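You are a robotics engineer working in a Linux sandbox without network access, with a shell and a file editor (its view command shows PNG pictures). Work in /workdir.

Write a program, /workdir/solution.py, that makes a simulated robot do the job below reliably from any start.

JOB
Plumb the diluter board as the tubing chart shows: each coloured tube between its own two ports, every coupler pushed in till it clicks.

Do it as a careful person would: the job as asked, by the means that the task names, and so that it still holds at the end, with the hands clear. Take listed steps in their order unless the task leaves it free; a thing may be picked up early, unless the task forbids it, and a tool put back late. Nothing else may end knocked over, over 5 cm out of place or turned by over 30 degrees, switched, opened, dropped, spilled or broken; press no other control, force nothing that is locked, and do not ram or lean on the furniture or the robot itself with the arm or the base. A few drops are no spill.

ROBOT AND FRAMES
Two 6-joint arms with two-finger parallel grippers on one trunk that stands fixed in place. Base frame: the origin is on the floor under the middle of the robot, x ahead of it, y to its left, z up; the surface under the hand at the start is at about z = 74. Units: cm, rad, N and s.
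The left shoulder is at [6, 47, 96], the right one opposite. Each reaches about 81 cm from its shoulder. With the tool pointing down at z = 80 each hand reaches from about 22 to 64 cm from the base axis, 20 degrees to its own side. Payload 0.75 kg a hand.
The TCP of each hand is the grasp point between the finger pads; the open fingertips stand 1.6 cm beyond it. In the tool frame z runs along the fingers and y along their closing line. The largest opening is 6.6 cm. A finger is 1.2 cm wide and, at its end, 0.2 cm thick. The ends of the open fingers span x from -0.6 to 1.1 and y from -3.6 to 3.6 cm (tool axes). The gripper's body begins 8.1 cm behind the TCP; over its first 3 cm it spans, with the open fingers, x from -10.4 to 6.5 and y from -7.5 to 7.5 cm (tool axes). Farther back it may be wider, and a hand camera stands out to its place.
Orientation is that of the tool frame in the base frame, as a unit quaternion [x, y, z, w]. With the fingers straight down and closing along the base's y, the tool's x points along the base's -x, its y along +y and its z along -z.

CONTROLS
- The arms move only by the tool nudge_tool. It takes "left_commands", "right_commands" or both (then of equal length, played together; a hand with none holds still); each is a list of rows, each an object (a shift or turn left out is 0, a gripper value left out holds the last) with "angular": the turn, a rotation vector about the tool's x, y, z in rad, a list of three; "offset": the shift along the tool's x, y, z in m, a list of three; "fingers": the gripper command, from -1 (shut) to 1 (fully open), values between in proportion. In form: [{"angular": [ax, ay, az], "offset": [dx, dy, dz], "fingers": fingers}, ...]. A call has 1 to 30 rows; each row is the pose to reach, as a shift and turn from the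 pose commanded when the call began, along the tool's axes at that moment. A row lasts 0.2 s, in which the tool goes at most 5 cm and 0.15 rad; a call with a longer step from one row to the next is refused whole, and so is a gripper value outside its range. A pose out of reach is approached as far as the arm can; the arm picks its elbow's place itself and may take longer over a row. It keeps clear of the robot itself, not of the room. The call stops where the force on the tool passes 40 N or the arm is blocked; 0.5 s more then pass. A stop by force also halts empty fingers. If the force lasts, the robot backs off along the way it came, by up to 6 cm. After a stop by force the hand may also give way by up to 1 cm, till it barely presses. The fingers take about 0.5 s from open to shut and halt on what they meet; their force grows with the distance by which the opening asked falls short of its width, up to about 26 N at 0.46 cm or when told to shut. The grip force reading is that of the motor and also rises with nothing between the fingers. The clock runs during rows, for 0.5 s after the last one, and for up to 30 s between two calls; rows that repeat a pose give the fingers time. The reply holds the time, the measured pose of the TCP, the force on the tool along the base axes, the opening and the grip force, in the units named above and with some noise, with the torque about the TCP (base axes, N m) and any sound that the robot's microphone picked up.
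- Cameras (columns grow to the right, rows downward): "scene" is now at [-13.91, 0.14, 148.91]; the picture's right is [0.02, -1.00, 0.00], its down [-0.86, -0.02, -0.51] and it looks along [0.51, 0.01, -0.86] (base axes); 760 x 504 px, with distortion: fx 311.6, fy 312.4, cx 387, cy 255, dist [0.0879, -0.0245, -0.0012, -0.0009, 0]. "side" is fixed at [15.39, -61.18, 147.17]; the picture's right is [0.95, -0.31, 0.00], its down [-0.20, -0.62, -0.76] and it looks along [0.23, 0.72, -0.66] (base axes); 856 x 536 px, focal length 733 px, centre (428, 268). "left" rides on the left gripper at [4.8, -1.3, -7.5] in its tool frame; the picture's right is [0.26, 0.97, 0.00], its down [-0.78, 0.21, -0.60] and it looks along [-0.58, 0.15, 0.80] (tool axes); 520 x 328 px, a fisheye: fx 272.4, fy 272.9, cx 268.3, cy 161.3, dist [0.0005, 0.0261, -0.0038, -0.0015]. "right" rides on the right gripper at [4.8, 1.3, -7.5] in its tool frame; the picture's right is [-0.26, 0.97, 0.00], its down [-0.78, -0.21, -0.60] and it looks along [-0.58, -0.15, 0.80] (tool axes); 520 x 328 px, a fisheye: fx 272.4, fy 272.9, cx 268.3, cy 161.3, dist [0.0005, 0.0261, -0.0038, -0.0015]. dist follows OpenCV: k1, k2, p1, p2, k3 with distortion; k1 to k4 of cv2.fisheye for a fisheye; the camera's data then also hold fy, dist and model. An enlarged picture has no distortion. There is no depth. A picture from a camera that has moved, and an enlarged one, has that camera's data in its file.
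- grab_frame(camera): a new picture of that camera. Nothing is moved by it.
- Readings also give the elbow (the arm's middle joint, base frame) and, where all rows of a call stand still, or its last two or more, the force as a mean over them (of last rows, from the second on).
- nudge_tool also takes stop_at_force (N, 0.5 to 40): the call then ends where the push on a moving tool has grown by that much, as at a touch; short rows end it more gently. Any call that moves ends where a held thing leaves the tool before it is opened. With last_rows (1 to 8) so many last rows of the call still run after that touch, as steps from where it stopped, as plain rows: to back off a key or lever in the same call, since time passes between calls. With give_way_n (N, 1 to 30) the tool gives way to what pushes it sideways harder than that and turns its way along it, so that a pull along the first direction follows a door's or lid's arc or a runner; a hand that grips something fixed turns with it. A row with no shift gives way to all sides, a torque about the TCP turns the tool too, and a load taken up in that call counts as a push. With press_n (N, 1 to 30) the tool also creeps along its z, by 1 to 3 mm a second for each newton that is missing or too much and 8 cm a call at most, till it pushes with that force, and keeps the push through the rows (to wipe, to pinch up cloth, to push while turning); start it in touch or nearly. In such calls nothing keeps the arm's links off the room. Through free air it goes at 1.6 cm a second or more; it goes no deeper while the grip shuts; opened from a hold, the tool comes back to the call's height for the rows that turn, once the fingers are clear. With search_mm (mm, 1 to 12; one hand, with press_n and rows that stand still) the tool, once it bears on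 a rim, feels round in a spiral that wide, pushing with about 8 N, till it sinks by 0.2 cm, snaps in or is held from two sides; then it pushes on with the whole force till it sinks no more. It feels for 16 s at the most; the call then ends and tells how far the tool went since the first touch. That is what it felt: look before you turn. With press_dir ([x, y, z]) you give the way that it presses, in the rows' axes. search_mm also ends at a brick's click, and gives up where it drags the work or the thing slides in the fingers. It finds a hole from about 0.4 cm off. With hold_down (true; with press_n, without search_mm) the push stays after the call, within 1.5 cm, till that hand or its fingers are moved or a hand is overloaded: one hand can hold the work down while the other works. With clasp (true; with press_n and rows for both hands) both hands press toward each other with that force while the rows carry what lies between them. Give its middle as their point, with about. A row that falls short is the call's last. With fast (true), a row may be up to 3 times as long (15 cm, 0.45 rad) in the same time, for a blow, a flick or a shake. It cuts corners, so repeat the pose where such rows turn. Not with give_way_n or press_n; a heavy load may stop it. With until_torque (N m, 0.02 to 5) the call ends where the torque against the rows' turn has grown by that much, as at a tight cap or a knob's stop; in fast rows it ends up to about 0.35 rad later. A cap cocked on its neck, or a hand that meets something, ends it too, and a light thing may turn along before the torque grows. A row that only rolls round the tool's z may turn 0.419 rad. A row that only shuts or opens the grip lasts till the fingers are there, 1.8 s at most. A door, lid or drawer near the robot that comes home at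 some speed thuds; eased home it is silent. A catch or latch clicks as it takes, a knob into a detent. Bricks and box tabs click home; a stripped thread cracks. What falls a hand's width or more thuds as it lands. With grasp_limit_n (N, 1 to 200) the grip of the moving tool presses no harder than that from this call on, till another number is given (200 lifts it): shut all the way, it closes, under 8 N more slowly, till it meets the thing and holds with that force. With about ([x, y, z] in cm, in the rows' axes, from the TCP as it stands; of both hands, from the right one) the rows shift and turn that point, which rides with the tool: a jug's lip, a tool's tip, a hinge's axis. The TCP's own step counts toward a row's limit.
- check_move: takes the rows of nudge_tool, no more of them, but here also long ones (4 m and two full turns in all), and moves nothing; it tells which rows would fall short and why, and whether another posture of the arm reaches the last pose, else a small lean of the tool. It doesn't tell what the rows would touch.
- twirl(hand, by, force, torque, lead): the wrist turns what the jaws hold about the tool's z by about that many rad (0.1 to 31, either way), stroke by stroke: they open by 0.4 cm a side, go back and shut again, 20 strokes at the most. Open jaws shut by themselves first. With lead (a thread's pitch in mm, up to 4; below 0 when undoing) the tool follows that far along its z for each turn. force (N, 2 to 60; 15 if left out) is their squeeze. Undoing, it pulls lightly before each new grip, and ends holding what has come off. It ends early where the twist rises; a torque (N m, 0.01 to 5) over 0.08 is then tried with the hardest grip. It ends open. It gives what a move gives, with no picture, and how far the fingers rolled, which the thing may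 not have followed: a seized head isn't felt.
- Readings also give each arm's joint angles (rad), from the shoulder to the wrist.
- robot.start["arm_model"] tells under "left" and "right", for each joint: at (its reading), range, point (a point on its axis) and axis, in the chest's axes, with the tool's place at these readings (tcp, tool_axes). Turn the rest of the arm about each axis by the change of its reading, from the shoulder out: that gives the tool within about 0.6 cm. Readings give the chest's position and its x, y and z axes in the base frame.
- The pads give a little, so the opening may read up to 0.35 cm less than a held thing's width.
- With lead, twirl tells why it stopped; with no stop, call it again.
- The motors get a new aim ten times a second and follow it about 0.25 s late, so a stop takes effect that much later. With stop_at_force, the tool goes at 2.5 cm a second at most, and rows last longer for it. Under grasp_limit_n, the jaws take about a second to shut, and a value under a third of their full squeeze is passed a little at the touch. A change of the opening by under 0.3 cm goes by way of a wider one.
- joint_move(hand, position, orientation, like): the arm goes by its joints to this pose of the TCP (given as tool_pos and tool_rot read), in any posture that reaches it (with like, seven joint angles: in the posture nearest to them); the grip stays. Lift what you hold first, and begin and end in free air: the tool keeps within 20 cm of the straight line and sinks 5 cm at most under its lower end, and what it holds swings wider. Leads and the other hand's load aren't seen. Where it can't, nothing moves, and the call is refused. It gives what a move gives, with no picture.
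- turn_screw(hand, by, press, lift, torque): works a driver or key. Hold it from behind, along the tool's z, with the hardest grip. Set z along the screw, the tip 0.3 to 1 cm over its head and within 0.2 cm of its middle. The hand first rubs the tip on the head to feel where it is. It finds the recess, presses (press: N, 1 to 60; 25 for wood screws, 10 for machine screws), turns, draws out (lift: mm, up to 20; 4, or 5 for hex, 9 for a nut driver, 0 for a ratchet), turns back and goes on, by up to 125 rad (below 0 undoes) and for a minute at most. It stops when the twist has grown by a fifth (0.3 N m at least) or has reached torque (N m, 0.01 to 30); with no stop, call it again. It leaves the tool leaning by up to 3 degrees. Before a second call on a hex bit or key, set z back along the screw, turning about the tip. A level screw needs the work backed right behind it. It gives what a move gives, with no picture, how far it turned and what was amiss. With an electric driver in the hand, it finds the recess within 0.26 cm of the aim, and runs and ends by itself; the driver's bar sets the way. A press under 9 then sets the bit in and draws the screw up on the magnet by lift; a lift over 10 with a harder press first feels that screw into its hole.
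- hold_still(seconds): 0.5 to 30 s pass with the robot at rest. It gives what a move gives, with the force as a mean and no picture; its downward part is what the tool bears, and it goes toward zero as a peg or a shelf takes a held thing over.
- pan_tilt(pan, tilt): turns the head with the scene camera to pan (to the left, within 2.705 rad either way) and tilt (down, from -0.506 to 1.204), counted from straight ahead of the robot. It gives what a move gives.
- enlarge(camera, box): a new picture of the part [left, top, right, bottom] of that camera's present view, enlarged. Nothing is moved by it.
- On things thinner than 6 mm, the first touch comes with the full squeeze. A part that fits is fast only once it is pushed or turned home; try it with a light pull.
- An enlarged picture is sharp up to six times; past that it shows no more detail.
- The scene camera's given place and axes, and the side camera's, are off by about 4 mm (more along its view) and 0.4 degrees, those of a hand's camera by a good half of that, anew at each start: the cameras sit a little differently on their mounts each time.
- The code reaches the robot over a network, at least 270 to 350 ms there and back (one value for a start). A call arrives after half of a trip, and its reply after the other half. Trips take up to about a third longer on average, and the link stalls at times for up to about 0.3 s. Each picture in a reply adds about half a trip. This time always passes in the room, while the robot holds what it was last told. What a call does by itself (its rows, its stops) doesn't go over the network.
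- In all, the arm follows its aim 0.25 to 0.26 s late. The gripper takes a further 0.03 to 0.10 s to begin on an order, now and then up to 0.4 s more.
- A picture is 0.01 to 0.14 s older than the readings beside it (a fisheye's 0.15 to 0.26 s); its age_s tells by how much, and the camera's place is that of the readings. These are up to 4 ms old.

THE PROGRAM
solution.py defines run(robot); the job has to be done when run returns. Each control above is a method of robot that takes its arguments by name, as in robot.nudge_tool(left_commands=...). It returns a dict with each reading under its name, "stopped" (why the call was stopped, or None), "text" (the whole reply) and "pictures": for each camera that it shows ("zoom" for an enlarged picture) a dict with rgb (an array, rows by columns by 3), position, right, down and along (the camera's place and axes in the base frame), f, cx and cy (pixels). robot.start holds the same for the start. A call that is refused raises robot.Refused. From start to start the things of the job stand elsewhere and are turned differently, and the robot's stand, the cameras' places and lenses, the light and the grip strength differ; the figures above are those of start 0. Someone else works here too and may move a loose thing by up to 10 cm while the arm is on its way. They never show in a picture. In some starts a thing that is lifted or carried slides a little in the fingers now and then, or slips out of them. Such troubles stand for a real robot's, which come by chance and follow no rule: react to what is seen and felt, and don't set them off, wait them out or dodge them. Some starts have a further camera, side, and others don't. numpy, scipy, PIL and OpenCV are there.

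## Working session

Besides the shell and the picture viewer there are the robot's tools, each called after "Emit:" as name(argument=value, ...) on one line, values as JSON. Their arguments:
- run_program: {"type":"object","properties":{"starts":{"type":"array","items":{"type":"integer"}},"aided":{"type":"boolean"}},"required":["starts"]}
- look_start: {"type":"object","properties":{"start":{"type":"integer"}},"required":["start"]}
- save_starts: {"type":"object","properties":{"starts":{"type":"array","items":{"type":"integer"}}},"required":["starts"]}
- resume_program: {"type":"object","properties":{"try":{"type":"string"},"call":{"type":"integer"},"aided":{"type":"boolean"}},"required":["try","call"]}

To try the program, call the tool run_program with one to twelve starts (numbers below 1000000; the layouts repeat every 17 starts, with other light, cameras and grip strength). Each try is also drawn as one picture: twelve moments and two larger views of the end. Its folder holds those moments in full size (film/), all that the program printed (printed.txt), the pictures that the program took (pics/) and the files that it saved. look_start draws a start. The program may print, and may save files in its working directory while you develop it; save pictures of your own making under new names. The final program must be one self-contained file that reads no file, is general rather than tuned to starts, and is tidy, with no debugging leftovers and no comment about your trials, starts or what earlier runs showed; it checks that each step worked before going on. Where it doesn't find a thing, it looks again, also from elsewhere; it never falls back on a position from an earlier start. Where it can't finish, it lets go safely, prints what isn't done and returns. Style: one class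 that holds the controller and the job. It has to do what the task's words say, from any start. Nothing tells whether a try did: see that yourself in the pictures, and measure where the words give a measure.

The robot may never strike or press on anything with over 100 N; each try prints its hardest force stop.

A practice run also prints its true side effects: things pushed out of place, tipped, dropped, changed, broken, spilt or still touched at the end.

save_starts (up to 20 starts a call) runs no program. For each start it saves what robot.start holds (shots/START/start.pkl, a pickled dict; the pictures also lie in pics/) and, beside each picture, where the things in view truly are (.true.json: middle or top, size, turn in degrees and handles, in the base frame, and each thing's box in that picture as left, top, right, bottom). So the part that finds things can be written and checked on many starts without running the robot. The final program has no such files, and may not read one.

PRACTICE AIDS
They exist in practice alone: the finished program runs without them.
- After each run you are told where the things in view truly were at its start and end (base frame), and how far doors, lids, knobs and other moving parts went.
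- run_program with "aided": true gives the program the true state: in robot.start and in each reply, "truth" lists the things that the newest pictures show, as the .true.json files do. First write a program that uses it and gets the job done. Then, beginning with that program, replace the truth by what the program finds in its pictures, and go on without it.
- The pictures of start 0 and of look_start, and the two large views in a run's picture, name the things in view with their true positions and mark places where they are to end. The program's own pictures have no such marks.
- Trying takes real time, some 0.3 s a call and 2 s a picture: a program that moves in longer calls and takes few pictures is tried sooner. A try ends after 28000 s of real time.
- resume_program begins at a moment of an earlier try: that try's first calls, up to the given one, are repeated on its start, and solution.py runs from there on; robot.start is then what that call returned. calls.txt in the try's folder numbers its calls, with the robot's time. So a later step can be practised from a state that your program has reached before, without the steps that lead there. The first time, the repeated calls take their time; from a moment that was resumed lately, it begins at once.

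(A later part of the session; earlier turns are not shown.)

```bash
cd /workdir; cat src/b_vision.py
```

```text
# ---------------------------------------------------------------- looking

HUES = {"blue": 220, "green": 139, "red": 2, "yellow": 47}
COLOURS = (*HUES, "black")


def ramp(values, zero, one):
    return np.clip((values - zero) / (one - zero), 0, 1)


def grey_cast(rgb):
    """The colour that this camera gives to the grey things that fill most of its view."""
    pixels = cv2.blur(rgb.astype(np.float32), (5, 5))[::4, ::4].reshape(-1, 3)
    pixels = pixels[(pixels.min(axis=1) > 35) & (pixels.max(axis=1) < 245)]
    return np.median(pixels / pixels.mean(axis=1, keepdims=True), axis=0)


def develop(shot, place, cast=None):
    """An enlarged picture, taken from this place, with its colour cast taken out."""
    cast = grey_cast(shot["rgb"]) if cast is None else cast
    rgb = cv2.GaussianBlur((shot["rgb"] / cast / 255).astype(np.float32), (0, 0), 0.7)
    value = rgb.max(axis=2)
    return {"rgb": rgb, "hsv": cv2.cvtColor(rgb, cv2.COLOR_RGB2HSV), "cast": cast,
            "shade": np.log(value + 0.03) + 0.6 * (value - rgb.min(axis=2)) / (value + 0.1),
            "eye": place[:3, 3], "view": inverse(place),
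            "f": shot["f"], "cx": shot["cx"], "cy": shot["cy"]}


def disc(radius):
    return cv2.getStructuringElement(cv2.MORPH_ELLIPSE, (2 * int(radius) + 1,) * 2)


def likeness(picture, colour, depth):
    """For each pixel, from 0 to 1, how much it looks like a tube of this colour at this depth."""
    hue, saturation, value = cv2.split(picture["hsv"])
    if colour in HUES:
        off_hue = np.abs((hue - HUES[colour] + 180) % 360 - 180)
        slack = 10 if colour == "yellow" else 24
        return ramp(off_hue, slack, slack / 2) * ramp(saturation, 0.3, 0.5)
    scale = picture["f"] / depth
    around = cv2.morphologyEx(cv2.medianBlur(value, 5), cv2.MORPH_CLOSE,
                              np.ones((2 * int(2.2 * scale) + 1,) * 2, np.uint8))
    dark = ramp(value / (around + 0.01), 0.6, np.interp(scale, (15, 25), (0.42, 0.28)))
    dark = cv2.morphologyEx(dark, cv2.MORPH_CLOSE, disc(4))
    return dark * ramp(saturation * value / (around + 0.01), 0.25, 0.12)


def cover(picture, bodies):
    """A mask of what these convex bodies, each a set of points, hide in the picture."""
    mask = np.zeros(picture["shade"].shape, np.uint8)
    for points in bodies:
        pixels = np.clip(project(picture, points), -9999, 9999).astype(np.int32)
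        cv2.fillConvexPoly(mask, cv2.convexHull(pixels), 1)
    return mask.astype(np.float32)


def scattered(spread, count):
    return np.random.default_rng(0).uniform(-1, 1, (int(count), len(spread))) * spread


def climb(score, trials, step, rounds=10):
    """The best parameters, and their score, found by scattering ever closer round the best."""
    random = np.random.default_rng(0)
    for _ in range(rounds):
        best = trials[np.argsort(-score(trials))[:8]]
        scatter = random.normal(size=(len(best), 40, len(step))) * step
        trials = np.concatenate([best, (best[:, None] + scatter).reshape(-1, len(step))])
        step = step * 0.8
    scores = score(trials)
    return trials[scores.argmax()], float(scores.max())


def fit_edges(picture, outline, start, spread, reach, hidden=None):
    """Lay a model's outline on the picture's edges, keeping within spread of start.

    outline(parameters) gives points and their outward directions. Returns the parameters and
    the share of the points in view that ended on an edge."""
    spread = np.asarray(spread, float)
    parameters = np.array(start, float)
    height, width = picture["shade"].shape
    for window in np.geomspace(max(reach, 2.5), 2.5, 6):
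        points, outward = outline(parameters)
        pixels = project(picture, points)
        normals = unit(project(picture, points + 0.01 * outward) - pixels)
        steps = np.arange(-np.ceil(window) - 1, np.ceil(window) + 1.1, 0.25)
        across = pixels[:, None] + steps[:, None] * normals[:, None]
        sideways = normals[:, None, ::-1] * [1, -1]
        profile = sum(sample(picture["rgb"], across + side * sideways) for side in (-1.5, 0, 1.5))
        slope = np.linalg.norm(profile[:, 8:] - profile[:, :-8], axis=2)
        slope /= profile.mean(axis=(1, 2))[:, None] + 0.15
        steps = steps[4:-4]
        peak = (slope * np.exp(-0.5 * (steps / window) ** 2)).argmax(axis=1)
        strength = slope[np.arange(len(peak)), peak]
        crest = np.maximum(slope - 0.6 * strength[:, None], 0)
        crest *= np.abs(steps - steps[peak][:, None]) < 2
        misses = (crest * steps).sum(axis=1) / (crest.sum(axis=1) + 1e-9)
        seen = ((pixels > 2) & (pixels < [width - 3, height - 3])).all(axis=1)
        if hidden is not None:
            seen &= sample(hidden, pixels[None])[0] < 0.5
        trust = seen * ramp(strength, 0.06, 0.3)
        gradient = np.column_stack([
            ((project(picture, outline(parameters + nudge)[0]) - pixels) * normals).sum(axis=1)
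            for nudge in np.diag(spread * 1e-3)]) * 1e3
        change = np.zeros(len(spread))
        for scale in (window, window / 2, window / 4):
            weights = 2 * trust / (1 + ((misses - gradient @ change) / scale) ** 2) ** 2
            change = np.linalg.solve(
                gradient.T * weights @ gradient + np.eye(len(spread)),
                gradient.T @ (weights * misses) - (parameters - start) / spread)
        parameters = parameters + change * spread
    on_edge = (np.abs(misses - gradient @ change) < 1.2) & (trust > 0.2)
    return parameters, on_edge.sum() / max(seen.sum(), 0.4 * len(seen))


# A coupler's profile, as (place along its axis, radius).
BARREL, STEM, TIP = 0.74, 0.32, 2.1
FRONT_RIM = np.array([(0.62, BARREL), (0.7, 0.66)])
REAR_RIM = np.array([(-1.7, BARREL), (-TIP, 0.49)])
TIP_RIM = np.array([(1.8, STEM), (TIP, 0.17)])


def silhouette(eye, centres, axis, stem=False):
    """Points on the outlines of couplers seen from eye, and the outward direction at each."""
    to_eye = eye - centres
    along = (to_eye * axis).sum(axis=-1, keepdims=True)
    away = np.maximum(np.linalg.norm(to_eye - along * axis, axis=-1, keepdims=True), 1.5)
    sideways = np.cross(axis, to_eye) / away
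    lengthways = axis * np.linalg.norm(to_eye, axis=-1, keepdims=True) / away
    sides = [(place, BARREL) for place in np.linspace(-1.6, 0.55, 12)]
    ends = [(FRONT_RIM, 1, (0.4, 0.46, 0.52, 0.58)), (REAR_RIM, -1, (0.37, 0.44))]
    if stem:
        sides += [(place, STEM) for place in np.linspace(1.1, 1.7, 4)]
        ends += [(FRONT_RIM, 1, (0.05, 0.15, 0.25, 0.63)), (TIP_RIM, 1, (0.03, 0.09))]
    points, outward = [], []
    for place, radius in sides:
        for sign in (1, -1):
            points.append(centres + place * axis
                          + sign * sideways * radius / np.sqrt(1 - (radius / away) ** 2))
            outward.append(sign * sideways)
    for rim, end, offsets in ends:
        for offset in offsets:
            bulge = np.sqrt(rim[:, 1] ** 2 - offset ** 2) * np.sign(end * (rim[:, 0] - along))
            places = along + (rim[:, 0] - along) * away / (away - bulge)
            place = end * (end * places).max(axis=-1, keepdims=True)
            for sign in (1, -1):
                points.append(centres + place * axis + sign * offset * sideways)
                outward.append(end * lengthways)
    return np.stack(points, axis=-2), np.stack(outward, axis=-2)


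def coupler_scores(picture, like, centres, axis, gap, hidden=None):
    """How well couplers at these places match the likeness image: 1 at best, 0 for no match."""
    def look(points):
        pixels = project(picture, points)
        seen = 1 if hidden is None else 1 - sample(hidden, pixels)
        return sample(like, pixels) * seen + 0.3 * (1 - seen)

    points, outward = silhouette(picture["eye"], centres, axis)
    contrast = look(points - gap * outward) - look(points + gap * outward)
    spine = look(centres[:, None] + np.array([-3.0, -2.5, -1.5, -0.7, 0.1, 1.7])[:, None]
                 * axis[:, None])
    return 0.7 * contrast.mean(axis=1) + spine @ [0.075, 0.075, 0.05, 0.05, 0.05, -0.15]


def edge_scores(picture, centres, axis, gap, hidden):
    """How much the picture changes across the outlines of couplers at these places, up to 1."""
    points, outward = silhouette(picture["eye"], centres, axis, stem=True)
    inside, outside = (sample(picture["rgb"], project(picture, points + side * outward))
                       for side in (-gap, gap))
    change = np.linalg.norm(inside - outside, axis=-1) / ((inside + outside).mean(axis=-1) + 0.1)
    seen = 1 - sample(hidden, project(picture, points))
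    return (np.tanh(4 * change) * seen + 0.5 * (1 - seen)).mean(axis=1)


def fit_coupler(picture, colour, centre, axis, reach, lean, hidden, pinch=None):
    """Find a coupler within reach (cm) and lean (rad) of a guess in a close picture.

    pinch is the closing line of the fingers if they hold it. Returns its centre and axis, how
    well its colour matches and how much of its outline lies on edges, both from 0 to 1."""
    depth = distance(centre, picture["eye"])
    like = likeness(picture, colour, depth)
    sideways = np.cross(axis, centre - picture["eye"]) if pinch is None else pinch
    shifts = axes(sideways, centre - picture["eye"])
    tilts = axes(axis, sideways)[:, :2]
    spread = np.array([min(reach, 2.0), reach, reach, lean, lean])
    step, slack = np.array([0.4, 0.15, 0.15, 0.08, 0.1]), np.array([0.6, 0.2, 0.2, 0.1, 0.15])
    if pinch is not None:
        spread[2:4] = step[2:4] = slack[2:4] = 0.03, 0.015

    def placed(parameters):
        return (centre + parameters[..., :3] @ shifts.T,
                unit(axis + parameters[..., 3:] @ tilts.T))

    def score(gap, edges):
        return lambda trials: (
            coupler_scores(picture, like, *placed(trials), max(gap, 0.1), hidden)
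            + (edges and edges * edge_scores(picture, *placed(trials), gap, hidden))
            - 0.02 * ((trials / spread) ** 2).sum(axis=1))

    def outline(parameters):
        return silhouette(picture["eye"], *placed(parameters), stem=True)

    def refined(start, slack, bonus=0.0):
        fine, on_edge = fit_edges(picture, outline, start, slack, 0.06 * picture["f"] / depth, hidden)
        return on_edge + bonus, on_edge, fine

    fits = [] if pinch is None else [refined(np.zeros(5), slack * [1, 1, 1, 1, 0.3], 0.12)]
    if not fits or fits[0][1] < 0.85:
        rough, _ = climb(score(0.25, 0), scattered(spread, 400 + 1500 * reach ** 2), step, 6)
        near = np.concatenate([guess + scattered(step * 1.5, 1500) for guess in (rough, 0 * rough)])
        rough, _ = climb(score(0.07, 2), near, step / 2, 8)
        rough, _ = climb(score(0.035, 3), rough[None], step / 4, 6)
        fits += [refined(rough + [0, 0, 0, 0, tilt], slack, -0.3 * abs(tilt)) for tilt in (0, 0.1, -0.1)]
    _, on_edge, fine = max(fits, key=lambda fit: fit[0])
    match = coupler_scores(picture, like, *placed(fine[None]), 0.12, hidden)[0]
    return *placed(fine), match, on_edge


def coupler_cover(picture, centre, axis):
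    """A mask of what this coupler hides."""
    frame = pose_of(centre, axes(axis, centre - picture["eye"]))
    return cover(picture, [carry(frame, np.concatenate([circle(radius + 0.04, 16) + place * UP
                                                        for place in places]))
                           for radius, places in ((BARREL, (-1.8, 0.7)), (STEM, (0.7, 2.0)))])


def circle(radius, count):
    angles = np.arange(count) * 2 * np.pi / count
    return radius * np.column_stack([np.cos(angles), np.sin(angles), np.zeros(count)])


def ring_contrast(picture, centres, radius, hidden=None):
    """How much paler than a port's ring, at each of these places, a circle of this radius is."""
    pale, dark = (project(picture, centres[:, None] + circle(size, 16)) for size in (radius, 0.64))
    contrast = np.tanh(2 * (sample(picture["shade"], pale) - sample(picture["shade"], dark)))
    if hidden is None:
        return contrast.mean(axis=1)
    seen = 1 - np.maximum(sample(hidden, pale), sample(hidden, dark))
    return (contrast * seen).sum(axis=1) / np.maximum(seen.sum(axis=1), 10)


def ring_scores(picture, centres, hidden=None):
    return ring_contrast(picture, centres, RING_RADIUS + 0.19, hidden)


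def fit_port(picture, centre, reach, hidden):
    """Find a port within reach of a guess: (centre, normal), or None.

    A port is a dark ring on a paler block, with a bright rim round its hole."""
    frame = axes(centre - picture["eye"], UP)
    spread = np.array([0.7, 1, 1]) * reach
    rim, ray = circle(1, 64), frame[:, 2]
    wall = RING_HEIGHT * (rim @ ray < 0)[:, None]

    def score(trials):
        centres = centre + trials @ frame.T
        return (ring_scores(picture, centres, hidden)
                + 0.4 * ring_contrast(picture, centres, HOLE_RIM, hidden)
                - 0.03 * ((trials / spread) ** 2).sum(axis=1))

    def outline(parameters):
        tilt = turn([*parameters[3:], 0])
        return (centre + frame @ parameters[:3] + (RING_RADIUS * rim - wall * UP) @ tilt.T,
                unit(np.cross(ray, np.cross(UP, rim) @ tilt.T)))

    trials = scattered(spread, 600 + 2500 * reach ** 2)
    for _ in range(4):
        rough, _ = climb(score, trials, np.array([0.06, 0.1, 0.5]))
        fine, on_edge = fit_edges(picture, outline, [*rough, 0, 0], [0.2, 0.2, 1.0, 0.06, 0.06],
                                  0.1 * picture["f"] / distance(centre, picture["eye"]), hidden)
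        found = centre + frame @ fine[:3]
        if (on_edge > 0.6 and ring_scores(picture, found[None], hidden)[0] > 0.3
                and ring_contrast(picture, found[None], HOLE_RIM, hidden)[0] > 0.2):
            return found, turn([*fine[3:], 0]) @ UP
        trials = trials[np.linalg.norm(trials[:, :2] - rough[:2], axis=1) > 0.4 * min(reach, 2)]
    return None


def board_pose(parameters):
    return pose_of([parameters[0], parameters[1], 0], turn([0, 0, parameters[2]]))


def find_board(picture):
    """The board's pose, from the pattern of its ten rings, and how clearly they show."""
    cell = 0.25
    xs, ys = np.arange(25, 80, cell), np.arange(-45, 45, cell)
    grid = np.stack(np.meshgrid(xs, ys, [PORT_Z], indexing="ij"), axis=-1)[:, :, 0]
    rings = np.stack([ring_scores(picture, row) for row in grid]).astype(np.float32)

    def score(trials):
        places = (trials[:, :1] + 1j * trials[:, 1:2]
                  + np.exp(1j * trials[:, 2:]) * (PORT_XY @ [1, 1j]))
        cells = np.stack([places.imag - ys[0], places.real - xs[0]], axis=-1) / cell
        return sample(rings, cells).mean(axis=1)

    peaks = np.argwhere((rings == cv2.dilate(rings, disc(4))) & (rings > 0.25))
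    peaks = peaks[np.argsort(-rings[tuple(peaks.T)])[:80]]
    if len(peaks) < 5:
        return np.eye(4), 0.0
    trials = np.array([[*(grid[tuple(peak)][:2] - turn([0, 0, yaw])[:2, :2] @ port), yaw]
                       for peak in peaks for port in PORT_XY[4:8]
                       for yaw in np.arange(-0.6, 0.61, 0.02)])
    best, match = climb(score, trials, np.array([0.15, 0.15, 0.01]))
    return board_pose(best), match


def finger_points(opening, sign, back, x, y):
    """Points of a finger, back from its end: x from -1 to 1 across it, y from 0 to 1 outward."""
    back, x, y = np.broadcast_arrays(back, x, y)
    thickness = (1 - y) * 0.088 * back + y * (0.17 + 0.29 * back)
    return np.stack([x * (0.55 + 0.27 * back), sign * (opening / 2 + thickness), 1.6 - back], axis=-1)


def finger_cover(picture, tool, opening):
    corners = np.meshgrid([0, 6.0], [-1, 1], [0, 1])
    return cover(picture, [carry(tool, finger_points(opening, sign, *corners).reshape(-1, 3))
                           for sign in (1, -1)])


def fit_fingers(picture, tool, opening):
    """How far the fingers seem to lie from their place, in tool axes, and how sure that is."""
    back, across = np.linspace(0.15, 1.6, 10), np.linspace(-0.75, 0.75, 10)
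    points = np.concatenate([finger_points(opening, sign, *edge) for sign in (1, -1)
                             for edge in ((back, 1, 1), (back, -1, 0), (0, across, 0))])
    outward = np.repeat(unit([direction for sign in (1, -1) for direction in
                              ((1, 0.3 * sign, 0.8), (0, -sign, 0), (0, -sign, 0))]), 10, axis=0)

    def score(trials):
        outside, inside = (sample(picture["shade"], project(
            picture, carry(tool, points + gap * outward + trials[:, None]))) for gap in (0.1, -0.1))
        return np.tanh(2 * (outside - inside)).mean(axis=1)

    rough, _ = climb(score, scattered([1, 1, 1], 4000), np.full(3, 0.1))
    return fit_edges(picture, lambda shift: (carry(tool, points + shift), outward @ tool[:3, :3].T),
                     rough, np.full(3, 0.3), 0.06 * picture["f"] / 10)


def thick_spots(like, radius, count):
    """Pixels in the middle of the thickest patches of a likeness image, the thickest first."""
    mean = cv2.GaussianBlur(like, (0, 0), 0.6 * radius)
    spots = np.argwhere((mean == cv2.dilate(mean, disc(2 * radius))) & (mean > 0.35))
    kept = []
    for spot in spots[np.argsort(-mean[tuple(spots.T)])][:50 * count]:
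        if len(kept) < count and all(distance(spot[::-1], other) > 2 * radius for other in kept):
            kept.append(spot[::-1].astype(float))
    return kept


def read_chart(picture, board):
    """The two ports of each colour, as the dots on the chart behind the board show; or None."""
    hue, saturation, _ = cv2.split(cv2.blur(picture["hsv"], (5, 5)))
    field = (np.abs(hue - 42) < 14) & (saturation > 0.14) & (saturation < 0.42)
    field = field * (1 - cover(picture, [carry(board, [(x, y, z) for x in (-60, 9) for y in (-40, 40)
                                                       for z in (TABLE_Z, 75.5)])]))
    field = cv2.morphologyEx(field.astype(np.uint8), cv2.MORPH_OPEN, disc(2))
    contours, _ = cv2.findContours(field, cv2.RETR_EXTERNAL, cv2.CHAIN_APPROX_SIMPLE)
    if not contours:
        return None
    sheet = cv2.fillConvexPoly(np.zeros(field.shape, np.float32),
                               cv2.convexHull(max(contours, key=cv2.contourArea)), 1)
    depth = distance(carry(board, [18, 0, 87]), picture["eye"])
    dots = [dot for colour in COLOURS for dot in
            thick_spots(likeness(picture, colour, depth) * sheet, 0.7 * picture["f"] / depth, 2)]
    if len(dots) != len(PORTS):
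        return None
    dots, pattern = np.array(dots), -PORT_XY[:, ::-1]
    scaled = [(points - points.mean(axis=0)) / points.std(axis=0) * pattern.std(axis=0)
              for points in (dots, pattern)]
    _, order = linear_sum_assignment(cdist(*scaled, "sqeuclidean"))
    mapping, _ = cv2.findHomography(dots, pattern[order])
    if mapping is None or np.abs(
            cv2.perspectiveTransform(dots[None], mapping)[0] - pattern[order]).max() > 1.2:
        return None
    names = np.array(list(PORTS))[order].reshape(-1, 2).tolist()
    return dict(zip(COLOURS, names))


def floor_under(board, point):
    return PLATE_Z if (np.abs(carry(inverse(board), point)[:2]) < [7.7, 21.5]).all() else TABLE_Z


def resting_height(axis):
    """How high a coupler's centre is above what it lies or stands on."""
    sink = np.abs(axis[..., 2])
    return np.maximum(TIP * sink, 0.6 * sink + BARREL * np.sqrt(1 - sink ** 2))


def strand_score(like, start, toward, scale, length, swing):
    """How well a tube leaves the pixel start in about this direction, from 0 to 1.

    scale is the number of pixels to a cm."""
    def look(points):
        return sample(like, np.stack([points.real, points.imag], axis=-1))

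    offsets, bends = np.meshgrid(np.linspace(-swing, swing, 21), np.linspace(-0.3, 0.3, 25))
    steps = 0.5 * scale * np.exp(1j * (heading_of(toward) + offsets.reshape(-1, 1)
                                       + bends.reshape(-1, 1) * np.arange(0, length, 0.5)))
    line = complex(*start) + np.cumsum(steps, axis=1)
    beside = (look(line + 1.6j * steps) + look(line - 1.6j * steps)) / 2
    return float((look(line) - beside).mean(axis=1).max())


def end_score(picture, like, centre, axis):
    """0 where a tube leaves this coupler's rear and none its front; less where it isn't so."""
    rear, front = project(picture, [centre - TIP * axis, centre + 0.7 * axis])
    scale = picture["f"] / distance(centre, picture["eye"])
    return 0.3 * (strand_score(like, rear, rear - front, scale, 7, 0.7) - 1
                  - strand_score(like, front, front - rear, scale, 4, 1.2))


def resting_coupler(picture, like, board, pixel, outward_from=None):
    """The coupler that best explains a thick patch of the overview, and its score.

    It lies flat, or stands on its tip if its tube arches over from the port outward_from."""
    below = at_height(picture, pixel, 76.0)
    floor = floor_under(board, below)

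    def placed(trials):
        heading, dip = trials[..., 2], np.clip(trials[..., 3], 0, 1.5)
        axis = np.stack([np.cos(heading) * np.cos(dip), np.sin(heading) * np.cos(dip),
                         -np.sin(dip)], axis=-1)
        height = floor + resting_height(axis) - 0.7 * axis[..., 2]
        return at_height(picture, pixel + trials[..., :2], height[..., None]) + 0.7 * axis, axis

    def score(trials):
        centres, axis = placed(trials)
        if outward_from is None:
            oddness = np.abs(axis[:, 2])
        else:
            usual = 0.6 * unit((centres - outward_from) * [1, 1, 0]) - 0.8 * UP
            oddness = 0.5 * np.linalg.norm(axis - usual, axis=1)
        end_on = ramp(np.abs(axis @ sight(picture, pixel)), 0.9, 1.0)
        return coupler_scores(picture, like, centres, axis, 0.2) - 0.15 * oddness - 0.3 * end_on

    scale = picture["f"] / distance(picture["eye"], below)
    trials = np.random.default_rng(0).uniform([-0.5 * scale, -0.5 * scale, -np.pi, -0.5],
                                              [0.5 * scale, 0.5 * scale, np.pi, 1.4], (1000, 4))
    step = np.array([0.15 * scale, 0.15 * scale, 0.15, 0.15])
    best, _ = climb(score, trials, step, 5)
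    fits = [climb(score, best + [[0, 0, flip, 0]], step / 2, 5) for flip in (0, np.pi)]
    return max(((placed(fit), match + end_score(picture, like, *placed(fit))) for fit, match in fits),
               key=lambda fit: fit[1])


def upright_coupler(picture, like, centre):
    """The coupler that stands in a port with its centre near this place, and its score."""
    def score(shifts):
        return (coupler_scores(picture, like, centre + shifts, np.tile(-UP, (len(shifts), 1)), 0.2)
                - 0.1 * (shifts ** 2).sum(axis=1))

    shift, match = climb(score, scattered([0.5, 0.5, 0.5], 200), np.full(3, 0.1), 3)
    return (centre + shift, -UP), match
```

```bash
cd /workdir; cat src/c_plan.py
```

```text
# ---------------------------------------------------------------- shapes and ways

GRIP_ANGLE = np.radians(52)     # between the fingers and a coupler that is to be plugged in
FINGER_CORNER = np.array([0.55, 0.0, 1.6])
HELD_WIDTH, PICK_OPENING, WIDE_OPENING = 1.3, 2.7, 5.0
SEATED_Z, HOVER_Z = 78.85, 82.8
STANDOFF = 0.65                 # of a tube's length: how far a loose end stands from an upright one
LONGEST_TUBE = 45.0
DECK_X, DECK_Z = 18.3, 83.0
TABLE_TOP = (-31, 11), (-42, 27.5)      # in the board's frame

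# The board's parts, as (x from, x to, y from, y to, top).
BOARD_PARTS = np.array(
    [(-8.2, 8.2, -21.8, 21.8, PLATE_Z), (-5.5, 5.2, 17.3, 20.7, PORT_Z),
     (-5.5, 5.2, -20.7, -17.3, PORT_Z), (3.2, 6.4, -4.6, 4.6, 78.4),
     (-5.4, -3.4, -12.0, 12.0, 77.3), (-5.3, -3.5, -8.9, -7.1, 79.2),
     (-0.5, 0.5, 20.7, 23.0, 77.2), (-0.5, 0.5, -23.0, -20.7, 77.2)]
    + [(x - 2.0, x + 1.4, y - 1.5, y + 1.5, PORT_Z) for x, y in PORT_XY if abs(y) < 15])
KNOB = (-4.4, -8.0)


def box_points(low, high, spacing=1.5):
    """Points all over the surface of a box."""
    lines = [np.linspace(a, b, int(np.ceil((b - a) / spacing)) + 1) for a, b in zip(low, high)]
    points = np.stack(np.meshgrid(*lines), axis=-1).reshape(-1, 3)
    return points[((points == low) | (points == high)).any(axis=1)]


@functools.cache
def gripper_points(opening):
    """The surface of a gripper, its cameras and its wrist, in the tool frame."""
    grid = np.meshgrid([0, 0.5, 1, 1.6, 2.4, 3.4, 4.5, 5.6, 6.8, 8], [-1, 0, 1], [0, 1])
    fingers = [finger_points(opening, sign, *grid).reshape(-1, 3) for sign in (1, -1)]
    return np.concatenate(fingers + [
        box_points((-3.5, -7.5, -10.4), (2.6, 7.5, -8.0)),
        box_points((3.0, -2.4, -11.0), (6.3, 2.4, -7.0)),
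        box_points((-11.2, -2.2, -13.8), (-5.0, 2.2, -9.6), 2.1),
        box_points((-3.5, -3.5, -23.0), (3.5, 3.5, -11.0), 2.4)])


@functools.cache
def gripper_tree(opening):
    return cKDTree(gripper_points(opening))


def solid_gaps(points, parts):
    """How far points in the board's frame are from the table, the chart and these parts."""
    x, y, z = np.moveaxis(points, -1, 0)
    gaps = np.minimum(z - TABLE_Z, 11.5 + 0.35 * (z - TABLE_Z) - x)
    low = z < parts[:, 4].max() + 2
    x, y, z = x[low, None], y[low, None], z[low, None]
    beyond = np.stack([np.maximum(parts[:, 0] - x, x - parts[:, 1]),
                       np.maximum(parts[:, 2] - y, y - parts[:, 3]), z - parts[:, 4]])
    outside = np.linalg.norm(np.maximum(beyond, 0), axis=0) + np.minimum(beyond.max(axis=0), 0)
    gaps[low] = np.minimum(gaps[low], outside.min(axis=1))
    return gaps


def arch(first, second, length):
    """Points along a tube whose couplers' centres are this far apart when it lies straight."""
    part = np.linspace(0, 1, 25)[:, None]
    (start, leave), (end, arrive) = [(centre - TIP * axis, -axis) for centre, axis in (first, second)]
    for handle in np.arange(1.0, length):
        curve = ((1 - part) ** 3 * start + 3 * (1 - part) ** 2 * part * (start + handle * leave)
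                 + 3 * (1 - part) * part ** 2 * (end + handle * arrive) + part ** 3 * end)
        if np.linalg.norm(np.diff(curve, axis=0), axis=1).sum() > length - 2 * TIP:
            break
    return curve


def grasp_pose(centre, axis, inward, angle=GRIP_ANGLE):
    """The tool's pose on a coupler, the fingers coming in along inward, at angle to its axis.

    The fingers' ends stay well behind the barrel's front, which has to reach the port."""
    rotation = axes(np.cos(angle) * axis + np.sin(angle) * inward, axis)
    standing = ramp(abs(axis[2]), 0.2, 0.6)
    lowest = max(np.cos(angle), 0) * 2 * FINGER_CORNER[0] + 1.2 * abs(rotation[2, 1]) * (1 - standing)
    depth = 0.57 - lowest + 0.25 * standing
    return pose_of(centre - 0.15 * axis + depth * inward - rotation @ FINGER_CORNER, rotation)


def backed_off(grasp, back):
    """The pose from which the fingers slide onto a coupler."""
    return shifted(grasp, back * unit(UP - 2 * grasp[:3, 2]))


def posed(held, centre, axis, inward):
    """The tool's pose that has the held coupler at this place, the fingers coming along inward."""
    rotation = axes(axis, inward) @ axes(held[1], UP).T
    return pose_of(centre - rotation @ held[0], rotation)


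def moved(pose, coupler):
    return carry(pose, coupler[0]), pose[:3, :3] @ coupler[1]


def standing_at(place, port):
    """A loose coupler that stands on its tip at this place, its tube arching over from the port."""
    axis = 0.6 * unit((place - port) * [1, 1, 0]) - 0.8 * UP
    return np.array([*place[:2], TABLE_Z + resting_height(axis)]), axis


def along_line(stops, count):
    """Evenly spaced points on the line through these stops."""
    run = np.concatenate([[0], np.cumsum(np.linalg.norm(np.diff(stops, axis=0), axis=1) + 1e-6)])
    marks = np.linspace(0, run[-1], count)
    return np.column_stack([np.interp(marks, run, column) for column in np.transpose(stops)])


def swing_onto(direction, goal):
    """The least turn, as a rotation vector, that takes one direction onto another."""
    normal = np.cross(direction, goal)
    return normal / max(np.linalg.norm(normal), 1e-9) * angle_between(direction, goal)


def tilt_and_yaw(start, end):
    """The turn from one pose to another, as a tilt (a level rotation vector) and then a yaw."""
    rotation = end[:3, :3] @ start[:3, :3].T
    tilt = swing_onto(rotation[2], UP)
    return tilt, heading_of(rotation @ turn(tilt)[0])


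def carrying(start, point, stops, tilt, yaw, timing):
    """Tool poses that take a point of the tool by the stops, while it tilts and yaws.

    timing gives the shares of the way at which tilting, then yawing, begin and end."""
    stops = np.array([carry(start, point), *stops])
    rate = np.linalg.norm(tilt) / (timing[1] - timing[0]) + abs(yaw) / (timing[3] - timing[2])
    count = int(max(np.linalg.norm(np.diff(stops, axis=0), axis=1).sum() / 2, rate / 0.09)) + 2
    path = []
    for share, place in zip(np.linspace(0, 1, count), along_line(stops, count)):
        rotation = (turn(UP * yaw * ramp(share, *timing[2:]))
                    @ turn(tilt * ramp(share, *timing[:2])) @ start[:3, :3])
        path.append(pose_of(place - rotation @ point, rotation))
    return path[1:]


def trailed(loose, stops, length, standoff):
    """Where a tube's loose end comes to rest when the other goes by the stops.

    standoff is the share of the tube's length that the ends are then apart at the most."""
    loose = loose[:2]
    for share, held in zip(np.linspace(0, 1, 40), along_line(stops, 40)[:, :2]):
        reach = length * (1 - (1 - standoff) * ramp(share, 0, 0.5))
        loose = held + unit(loose - held) * np.clip(distance(loose, held), 0.85 * reach, reach)
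    return np.array([*loose, TABLE_Z + BARREL])
```

```bash
cd /workdir; sed -n 1,400p src/d_job.py
```

```text
# ---------------------------------------------------------------- the job

TIMINGS = ((0.05, 0.55, 0.35, 1.0), (0.05, 0.95, 0.05, 0.95), (0.45, 1.0, 0.0, 0.6))
SHIFT_ANGLES = np.radians([52, 70, 90, 115])
SHIFT_COST = 2.5
TRIES_PER_TUBE = (6, 12, 16)    # after the first, second and last round of the tubes


class Plumber:
    """Finds the board, the chart and the tubes, and plugs the couplers in one at a time.

    Places are those that the scene camera sees; drift is what each arm's readings add to them.
    A held coupler is given in the tool frame.
    """

    def __init__(self, robot):
        self.robot = robot
        self.readings = dict(robot.start)
        self.lenses = robot.start["pictures"]
        self.drift = {hand: np.zeros(3) for hand in SIDE}
        self.command = {hand: self.tool(hand) for hand in SIDE}
        self.lead = {hand: np.zeros(6) for hand in SIDE}
        self.trim = {hand: np.zeros(6) for hand in SIDE}
        self.mount = {hand: inverse(self.tool(hand)) @ camera_pose(self.lenses[hand])
                      for hand in SIDE}
        self.cast = {}
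        self.head = None
        self.board = None
        self.chart = {}
        self.seated = {}
        self.loose = {colour: [] for colour in COLOURS}
        self.lying = {colour: np.zeros((0, 3)) for colour in COLOURS}
        self.length = dict.fromkeys(COLOURS, 24.0)
        self.held = None
        self.clicked = False
        self.failures = []
        self.phantoms = {colour: [] for colour in COLOURS}
        self.shifts = dict.fromkeys(COLOURS, 0)

    # ------------------------------------------------------------ moving

    def call(self, control, **arguments):
        reply = getattr(self.robot, control)(**arguments)
        self.readings.update(reply)
        self.clicked |= "snap" in reply["text"]
        return reply

    def tool(self, hand):
        return pose_of(self.readings[f"{hand}_tool_pos"] - self.drift[hand],
                       Rotation.from_quat(self.readings[f"{hand}_tool_rot"]).as_matrix())

    def opening(self, hand):
        return self.readings[f"{hand}_grip_width"]

    def joints(self, hand, pose):
        return joints_for(hand, shifted(pose, self.drift[hand]))

    def drive(self, hand, targets, opening=None, loads=0):
        """Take the joints through the targets, each led by its lag. False if the arm was stopped.

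        loads, one for each target, lead the joints further so that the tool bears on something."""
        aims = []
        for before, target in zip([self.joints(hand, self.tool(hand)), *targets], targets):
            self.lead[hand] = np.where(np.abs(target - before) > 8e-4,
                                       np.sign(target - before) * PLAY, self.lead[hand])
            aims.append(target + self.lead[hand] + self.trim[hand])
        stops = [self.command[hand], *(tool_at(hand, aim) for aim in np.add(aims, loads))]
        poses = [pose for a, b in itertools.pairwise(stops) for pose in straight(a, b, 4.8, 0.12)]
        while poses:
            steps = list(itertools.takewhile(
                lambda step: np.linalg.norm(rotvec_of(step)) < 2.0,
                [inverse(self.command[hand]) @ pose for pose in poses[:30]]))
            rows = [{"offset": list(step[:3, 3] / 100), "angular": list(rotvec_of(step))}
                    for step in steps]
            if opening is not None:
                rows[0]["fingers"] = opening / 3.3 - 1
            try:
                stopped = self.call("nudge_tool", **{f"{hand}_commands": rows})["stopped"]
            except self.robot.Refused:
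                return False
            if stopped:
                self.command[hand] = shifted(self.tool(hand), self.drift[hand])
                return False
            self.command[hand], poses = poses[len(rows) - 1], poses[len(rows):]
        return True

    def follow(self, hand, path, opening=None):
        """A long move, with time to settle at its end. False if it was stopped."""
        self.trim[hand] = np.zeros(6)
        return self.drive(hand, [self.joints(hand, pose) for pose in [*path, path[-1]]], opening)

    def slide(self, hand, shift):
        """A short, straight move. False if it was stopped."""
        path = straight(self.tool(hand), shifted(self.tool(hand), shift), 1.2)
        return self.drive(hand, [self.joints(hand, pose) for pose in path])

    def miss(self, hand, goal, onward):
        """How far the tool is from the goal; the way in which it will go on counts little."""
        offset = self.tool(hand)[:3, 3] - goal[:3, 3]
        return distance(offset, 0.6 * (offset @ onward) * onward)

    def ease(self, hand, goal, onward, within, opening=None):
        """Bring the tool to within this distance of the goal. False if it can't get there.

        Each joint runs up to the goal the way in which it will go on, so that its friction is
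        the same every time, and what is left over is made up for in the next run-up."""
        path = straight(self.tool(hand), shifted(goal, -0.5 * onward), 1.2)
        if self.strain(hand, [*path, goal], slack=0.09) == np.inf:
            return False
        target = self.joints(hand, goal)
        step = self.joints(hand, shifted(goal, 0.5 * onward)) - target
        run_up = np.copysign(np.maximum(np.abs(step), 0.004), step)
        way = [self.joints(hand, pose) for pose in path[:-1]]
        for _ in range(4):
            way += [target - share * run_up for share in (1, 1, 0.65, 0.3, 0, 0)]
            if not self.drive(hand, way, opening):
                return False
            left, way = target - self.joints(hand, self.tool(hand)), []
            self.trim[hand] = np.clip(self.trim[hand] + 0.65 * left, -MOST_TRIM, MOST_TRIM)
            if self.miss(hand, goal, onward) < within:
                break
        return self.miss(hand, goal, onward) < 1.0

    def push(self, hand, shift, forces):
        """Shift the held coupler, then make its tip bear with each of these forces in turn."""
        tool = self.tool(hand)
        targets = [self.joints(hand, pose) for pose in straight(tool, shifted(tool, shift), 0.2)]
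        loads = yielding(hand, targets[-1], self.held[0] + TIP * self.held[1],
                         [np.zeros(3)] * len(targets) + list(forces))
        return self.drive(hand, targets + targets[-1:] * len(forces), loads=loads)

    def grip(self, hand, opening):
        self.call("nudge_tool", **{f"{hand}_commands": [{"fingers": opening / 3.3 - 1}]})

    def travel(self, hand, goal, opening=WIDE_OPENING):
        """Take the empty hand to a pose by its joints, over whatever is in the way."""
        first, last = self.joints(hand, self.tool(hand)), self.joints(hand, goal)
        count = int(np.abs(last - first).max() / 0.09) + 12
        shares = np.linspace(0, 1, count)[1:, None]
        tubes, ways = self.arches(), []
        for hop, wait in ((0, 0), (0.15, 0), (0.2, 0.15), (0.35, 0.2), (0.5, 0.25)):
            joints = first + (last - first) * ramp(shares, wait, 1 - wait)
            joints[:, 1:2] -= hop * ramp(np.minimum(shares, 1 - shares), 0, 0.25)
            path = [shifted(tool_at(hand, row), -self.drift[hand]) for row in joints]
            crowding = self.crowding(hand, path[1:-1], opening, tubes, room=2.0)
            ways.append((min(crowding, 100 - 2 * hop) + hop, path))
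            if crowding == 0:
                break
        return self.follow(hand, min(ways, key=lambda way: way[0])[1], opening)

    def park(self, hand):
        """Take the hand out of the scene camera's view of the table."""
        goal = pose_of([28, 45 * SIDE[hand], 102], axes(-UP, level(np.pi)))
        for _ in range(3):
            if distance(self.tool(hand)[:3, 3], goal[:3, 3]) < 5 or self.travel(hand, goal):
                break
            self.slide(hand, 4 * UP)
        resting = shifted(self.tool(hand), self.drift[hand])
        if distance(self.command[hand][:3, 3], resting[:3, 3]) > 1.5:
            self.command[hand] = resting

    # ------------------------------------------------------------ looking

    def look(self, camera, place, points):
        """An enlarged picture of these points by a camera that is now at this place."""
        lens = self.lenses[camera]
        local = unit(carry(inverse(place), points))
        off_axis = np.arccos(local[:, 2:])
        radius = off_axis if lens.get("model") == "fisheye" else np.tan(off_axis)
        pixels = unit(local[:, :2] + 1e-9) * radius * lens["f"] + [lens["cx"], lens["cy"]]
        size = np.array(lens["rgb"].shape[1::-1])
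        low = np.clip(pixels.min(axis=0), 0, size - 60)
        high = np.clip(pixels.max(axis=0), low + 60, size)
        shot = self.call("enlarge", camera=camera,
                         box=[int(edge) for edge in (*low, *high)])["pictures"]["zoom"]
        picture = develop(shot, place, self.cast.get(camera))
        self.cast[camera] = picture["cast"]
        return picture

    def hand_look(self, hand, points, margin):
        """A picture of these points by the hand's camera, and a mask of the fingers in it."""
        place = self.tool(hand) @ self.mount[hand]
        corners = np.array([(x, y, 0) for x in (-1, 1) for y in (-1, 1)]) @ place[:3, :3].T
        around = np.reshape(points, (-1, 1, 3)) + margin * corners
        picture = self.look(hand, place, around.reshape(-1, 3))
        return picture, finger_cover(picture, self.tool(hand), self.opening(hand))

    def aim_head(self, pan, tilt):
        self.call("pan_tilt", pan=pan, tilt=tilt)
        self.head = camera_pose(self.call("grab_frame", camera="scene")["pictures"]["scene"])

    def scene_look(self, frame, xs, ys, zs):
        return self.look("scene", self.head, carry(frame, list(itertools.product(xs, ys, zs))))

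    def find_board_and_chart(self):
        for pan, tilt in ((0, 0.85), (0.15, 0.75), (-0.15, 0.95), (0, 0.7)):
            self.cast.pop("scene", None)
            self.aim_head(pan, tilt)
            board, match = find_board(self.scene_look(np.eye(4), (28, 72), (-40, 40), [TABLE_Z]))
            if match > 0.3:
                self.board = board
                self.chart = read_chart(self.scene_look(board, [17], (-32, 32), (70, 104)), board)
                if self.chart:
                    return True
        return False

    def port(self, name, z=PORT_Z):
        return carry(self.board, [*PORTS[name], z])

    def calibrate(self, hand):
        """Set the hand's camera by its fingers, and the arm's drift by two rings on the board."""
        rings = [self.port(name) for name, (_, y) in PORTS.items() if y * SIDE[hand] > 15]
        middle = np.mean(rings, axis=0)
        toward = heading_of(middle - shoulder(hand))
        fingers_seen = False
        for height, swing in ((7, 0), (9, 0.4), (6, -0.4), (11, 0)):
            self.travel(hand, pose_of(middle + height * UP + 1.5 * level(toward + swing),
                                      axes(-UP, -level(toward + swing))), 3.6)
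            if not fingers_seen:
                tool = self.tool(hand)
                picture, _ = self.hand_look(hand, carry(tool, [0, 0, 0.5]), 4.0)
                shift, on_edge = fit_fingers(picture, tool, self.opening(hand))
                fingers_seen = on_edge > 0.6
                self.mount[hand] = shifted(self.mount[hand], -shift * fingers_seen)
            picture, hidden = self.hand_look(hand, rings, 5.0)
            guess, _ = climb(lambda trials: sum(ring_scores(picture, ring + trials) for ring in rings),
                             scattered([4, 4, 3], 20000), np.full(3, 0.15))
            fits = [fit_port(picture, ring + guess, 0.6, hidden) for ring in rings]
            if fingers_seen and all(fits):
                self.drift[hand] += np.mean([fit[0] for fit in fits], axis=0) - middle
                return True
        return False

    def anchor(self, colour):
        """The centre of this tube's coupler that is already plugged in, or None."""
        ports = [name for name in self.chart[colour] if name in self.seated]
        return self.port(ports[0], SEATED_Z) if ports else None

    def open_ports(self, colour):
        return [name for name in self.chart[colour] if name not in self.seated]

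    def on_board(self, points):
        return (np.abs(carry(inverse(self.board), points)[..., :2] - [2, 0]) < [10.6, 23]).all(axis=-1)

    def spot(self, picture, colour, hidden=0):
        """What looks like a coupler of this colour in a picture of the table: (coupler, score)."""
        depth = distance(at_height(picture, np.array(picture["shade"].shape[::-1]) / 2, 76),
                         picture["eye"])
        like = likeness(picture, colour, depth) * (1 - hidden) * cover(
            picture, [carry(self.board, list(itertools.product(*TABLE_TOP, [TABLE_Z])))])
        pixels = np.argwhere(cv2.erode(like, np.ones((2, 2))) > 0.7)[::3, ::-1]
        points = at_height(picture, pixels.reshape(-1, 2), 74.5)
        if self.anchor(colour) is None:
            self.lying[colour] = np.concatenate([self.lying[colour], points[~self.on_board(points)]])
        upright = [upright_coupler(picture, like, self.port(name, SEATED_Z + 0.7))
                   for name in PORTS if name not in self.seated]
        found = [(coupler, match + end_score(picture, like, *coupler))
                 for coupler, match in upright if match > 0.6]
        if colour == "black":
            like = like * (1 - cover(picture, [carry(self.board, [*place, z] + circle(1.1, 12))
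                                               for place in (*PORT_XY, KNOB) for z in (PORT_Z, 79)]))
        found += [resting_coupler(picture, like, self.board, pixel, self.anchor(colour))
                  for pixel in thick_spots(like, 0.7 * picture["f"] / depth, 12)]
        if self.anchor(colour) is not None:
            plugged = self.anchor(colour) - picture["eye"]
            found = [(coupler, match) for coupler, match in found if distance(plugged, 0)
                     * angle_between(coupler[0] - picture["eye"], plugged) > 3]
        return [(coupler, match - 0.15 * self.on_board(coupler[0])) for coupler, match in found]

    def believe(self, colour, sightings):
        """Take the likeliest of these sightings for the tube's loose couplers."""
        def credit(sighting):
            (centre, _), match = sighting
            return match - 0.2 * sum(distance(centre, place) < 3 for place in self.phantoms[colour])

        anchor, kept = self.anchor(colour), []
        for coupler, match in sorted(sightings, key=credit, reverse=True):
            ends = [centre for (centre, _), _ in kept] + ([] if anchor is None else [anchor])
            if match > 0.4 and len(ends) < 2 and all(
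                    4 < distance(coupler[0], end) < LONGEST_TUBE for end in ends):
                kept.append((coupler, match))
        self.loose[colour] = [coupler for coupler, _ in kept]
        if len(kept) == 2 and min(match for _, match in kept) > 0.47:
            span = distance(*(centre for centre, _ in self.loose[colour]))
            self.length[colour] = max(self.length[colour], span)

    def survey(self):
        """Check the plugged couplers, and find the loose ones, in a fresh overview."""
        picture = self.scene_look(self.board, (-31, 16), (-42, 29), [TABLE_Z])
        for name, colour in list(self.seated.items()):
            seat = self.port(name, SEATED_Z)
            barrel = project(picture, seat + 0.9 * UP + scattered([0.4, 0.4, 0.6], 100))
            like = likeness(picture, colour, distance(seat, picture["eye"]))
            if sample(like, barrel[None]).mean() < 0.05:
                del self.seated[name]
        for colour in COLOURS:
            self.lying[colour] = np.zeros((0, 3))
            self.believe(colour, self.spot(picture, colour) if self.open_ports(colour) else [])

    def search(self, colour):
        """Look over the table for this tube with the hands' cameras."""
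        sightings = []
        for hand, ys in (("left", (18, 0)), ("right", (-16, -32))):
            for x, y in itertools.product((-22, -3), ys):
                middle = carry(self.board, [x, y, TABLE_Z])
                toward = level(heading_of(middle - shoulder(hand)))
                pose = pose_of(middle + 22 * UP - 4 * toward, axes(-UP - 0.3 * toward, -toward))
                if self.strain(hand, [pose]) < np.inf and self.travel(hand, pose, 6.6):
                    picture, hidden = self.hand_look(hand, middle, 14)
                    sightings += self.spot(picture, colour, hidden)
            self.park(hand)
        self.believe(colour, sightings)

    # ------------------------------------------------------------ planning

    def strain(self, hand, poses, slack=0.0):
        """A cost for nearness to the joints' limits; infinite where the arm can't follow."""
        joints = np.array([self.joints(hand, pose) for pose in poses])
        margins = np.minimum(joints - JOINTS_LOW, JOINTS_HIGH - joints)
        if margins.min() < -slack or np.abs(np.diff(joints, axis=0)).max(initial=0) > 0.6:
            return np.inf
        return 2 * float(ramp(margins, 0.35, 0).max(axis=0).sum())

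    def arches(self, in_hand=None):
        """Points along the tubes that rise from the board, but only a stub of the one in hand."""
        points = [np.zeros((0, 3))]
        for colour, names in self.chart.items():
            ends = [(self.port(name, SEATED_Z), -UP) for name in names if name in self.seated]
            if len(ends) == 1 and colour != in_hand:
                ends += self.loose[colour][:1]
            if len(ends) == 2:
                points.append(arch(*ends, self.length[colour]))
            elif ends:
                points.append(ends[0][0] + np.outer(np.arange(2.5, 8), UP))
        return np.concatenate(points)

    def crowding(self, hand, poses, opening, tubes, held=None, room=1.0):
        """A cost for the hand's nearness to things; infinite where it would hit a solid one."""
        if self.board is None:
            return 0.0 if min(pose[2, 3] for pose in poses) > 92 else np.inf
        body = gripper_points(opening)
        if held is not None:
            body = np.concatenate([body, held[0] + np.outer([0.7, 1.5, TIP + 0.2], held[1])])
        wanted = room * np.clip(0.25 * (1.6 - body[:, 2]), 0.15, 1.5) + (room - 1)
        points = np.array([carry(pose, body) for pose in poses])
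        plugs = [(x - 0.8, x + 0.8, y - 0.8, y + 0.8, SEATED_Z + TIP + 0.3)
                 for x, y in (PORTS[name] for name in self.seated)]
        gaps = solid_gaps(carry(inverse(self.board), points), np.array([*BOARD_PARTS, *plugs]))
        deck = np.maximum(points[..., 0] + self.drift[hand][0] - DECK_X, points[..., 2] - DECK_Z)
        gaps = np.minimum(gaps, deck)
        if gaps.min() < 0:
            return np.inf
        cost = 4 * float(ramp(gaps / wanted, 1, 0).max())
        if len(tubes):
            near = gripper_tree(opening).query([carry(inverse(pose), tubes) for pose in poses],
                                               distance_upper_bound=3)[0]
            stiffness = 0.4 + ramp(tubes[:, 2], 86, 81)
            cost += float((ramp(near, 0.8 + 0.7 * room, 0.5) * stiffness).sum(axis=1).max())
        return cost

    def snagging(self, colour, grasp):
        """A cost for other tubes that the fingers would meet or catch in this grasp."""
        others = carry(inverse(grasp), np.concatenate(
            [points for other, points in self.lying.items() if other != colour]))
        if not len(others):
            return 0.0
        near = min(gripper_tree(width).query(others)[0].min() for width in (HELD_WIDTH, PICK_OPENING))
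        return 9 * float(ramp(near, 0.9, 0.2))

    def distrust(self, pose):
        """A cost for each time that picking or plugging has failed in about this pose."""
        return 2.5 * sum(distance(failed[:3, 3], pose[:3, 3]) < 2
                         and angle_between(failed[:3, 2], pose[:3, 2]) < 0.3
                         for failed in self.failures)

    def stranding(self, end):
        """A cost for leaving a tube's end at this place: too near the board or the table's edge."""
        x, y, _ = carry(inverse(self.board), end)
        return 8 * ramp(x, -14, -8) + 4 * ramp(x, -24, -29) + 4 * ramp(abs(y), 20, 27)

    def grasps(self, hand, colour, coupler, angles):
        """The ways in which this hand can take the coupler, the cheapest first: (cost, grasp)."""
        centre, axis = coupler
        anchor, tubes = self.anchor(colour), self.arches(colour)
        if anchor is not None:
            tubes = np.concatenate([tubes, arch((anchor, -UP), coupler, self.length[colour])[:-5]])
        lying = abs(axis[2]) < 0.25
        rolls = [0, 0.2, -0.2] if lying else np.radians(np.arange(-120, 121, 15))
        found = []
        for angle, roll in itertools.product(angles, rolls):
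            inward = turn(axis * roll) @ axes(axis, [1e-3, 0, -1])[:, 0]
            grasp = grasp_pose(centre, axis, inward, angle)
            poses = [backed_off(grasp, back) for back in (0, 2, 4, 6)]
            cost = self.strain(hand, poses) + (40 if lying else 0.8) * roll ** 2
            if cost < np.inf:
                cost += self.crowding(hand, poses, PICK_OPENING, tubes)
            if cost < np.inf:
                found.append((cost + self.snagging(colour, grasp) + self.distrust(grasp), grasp))
```

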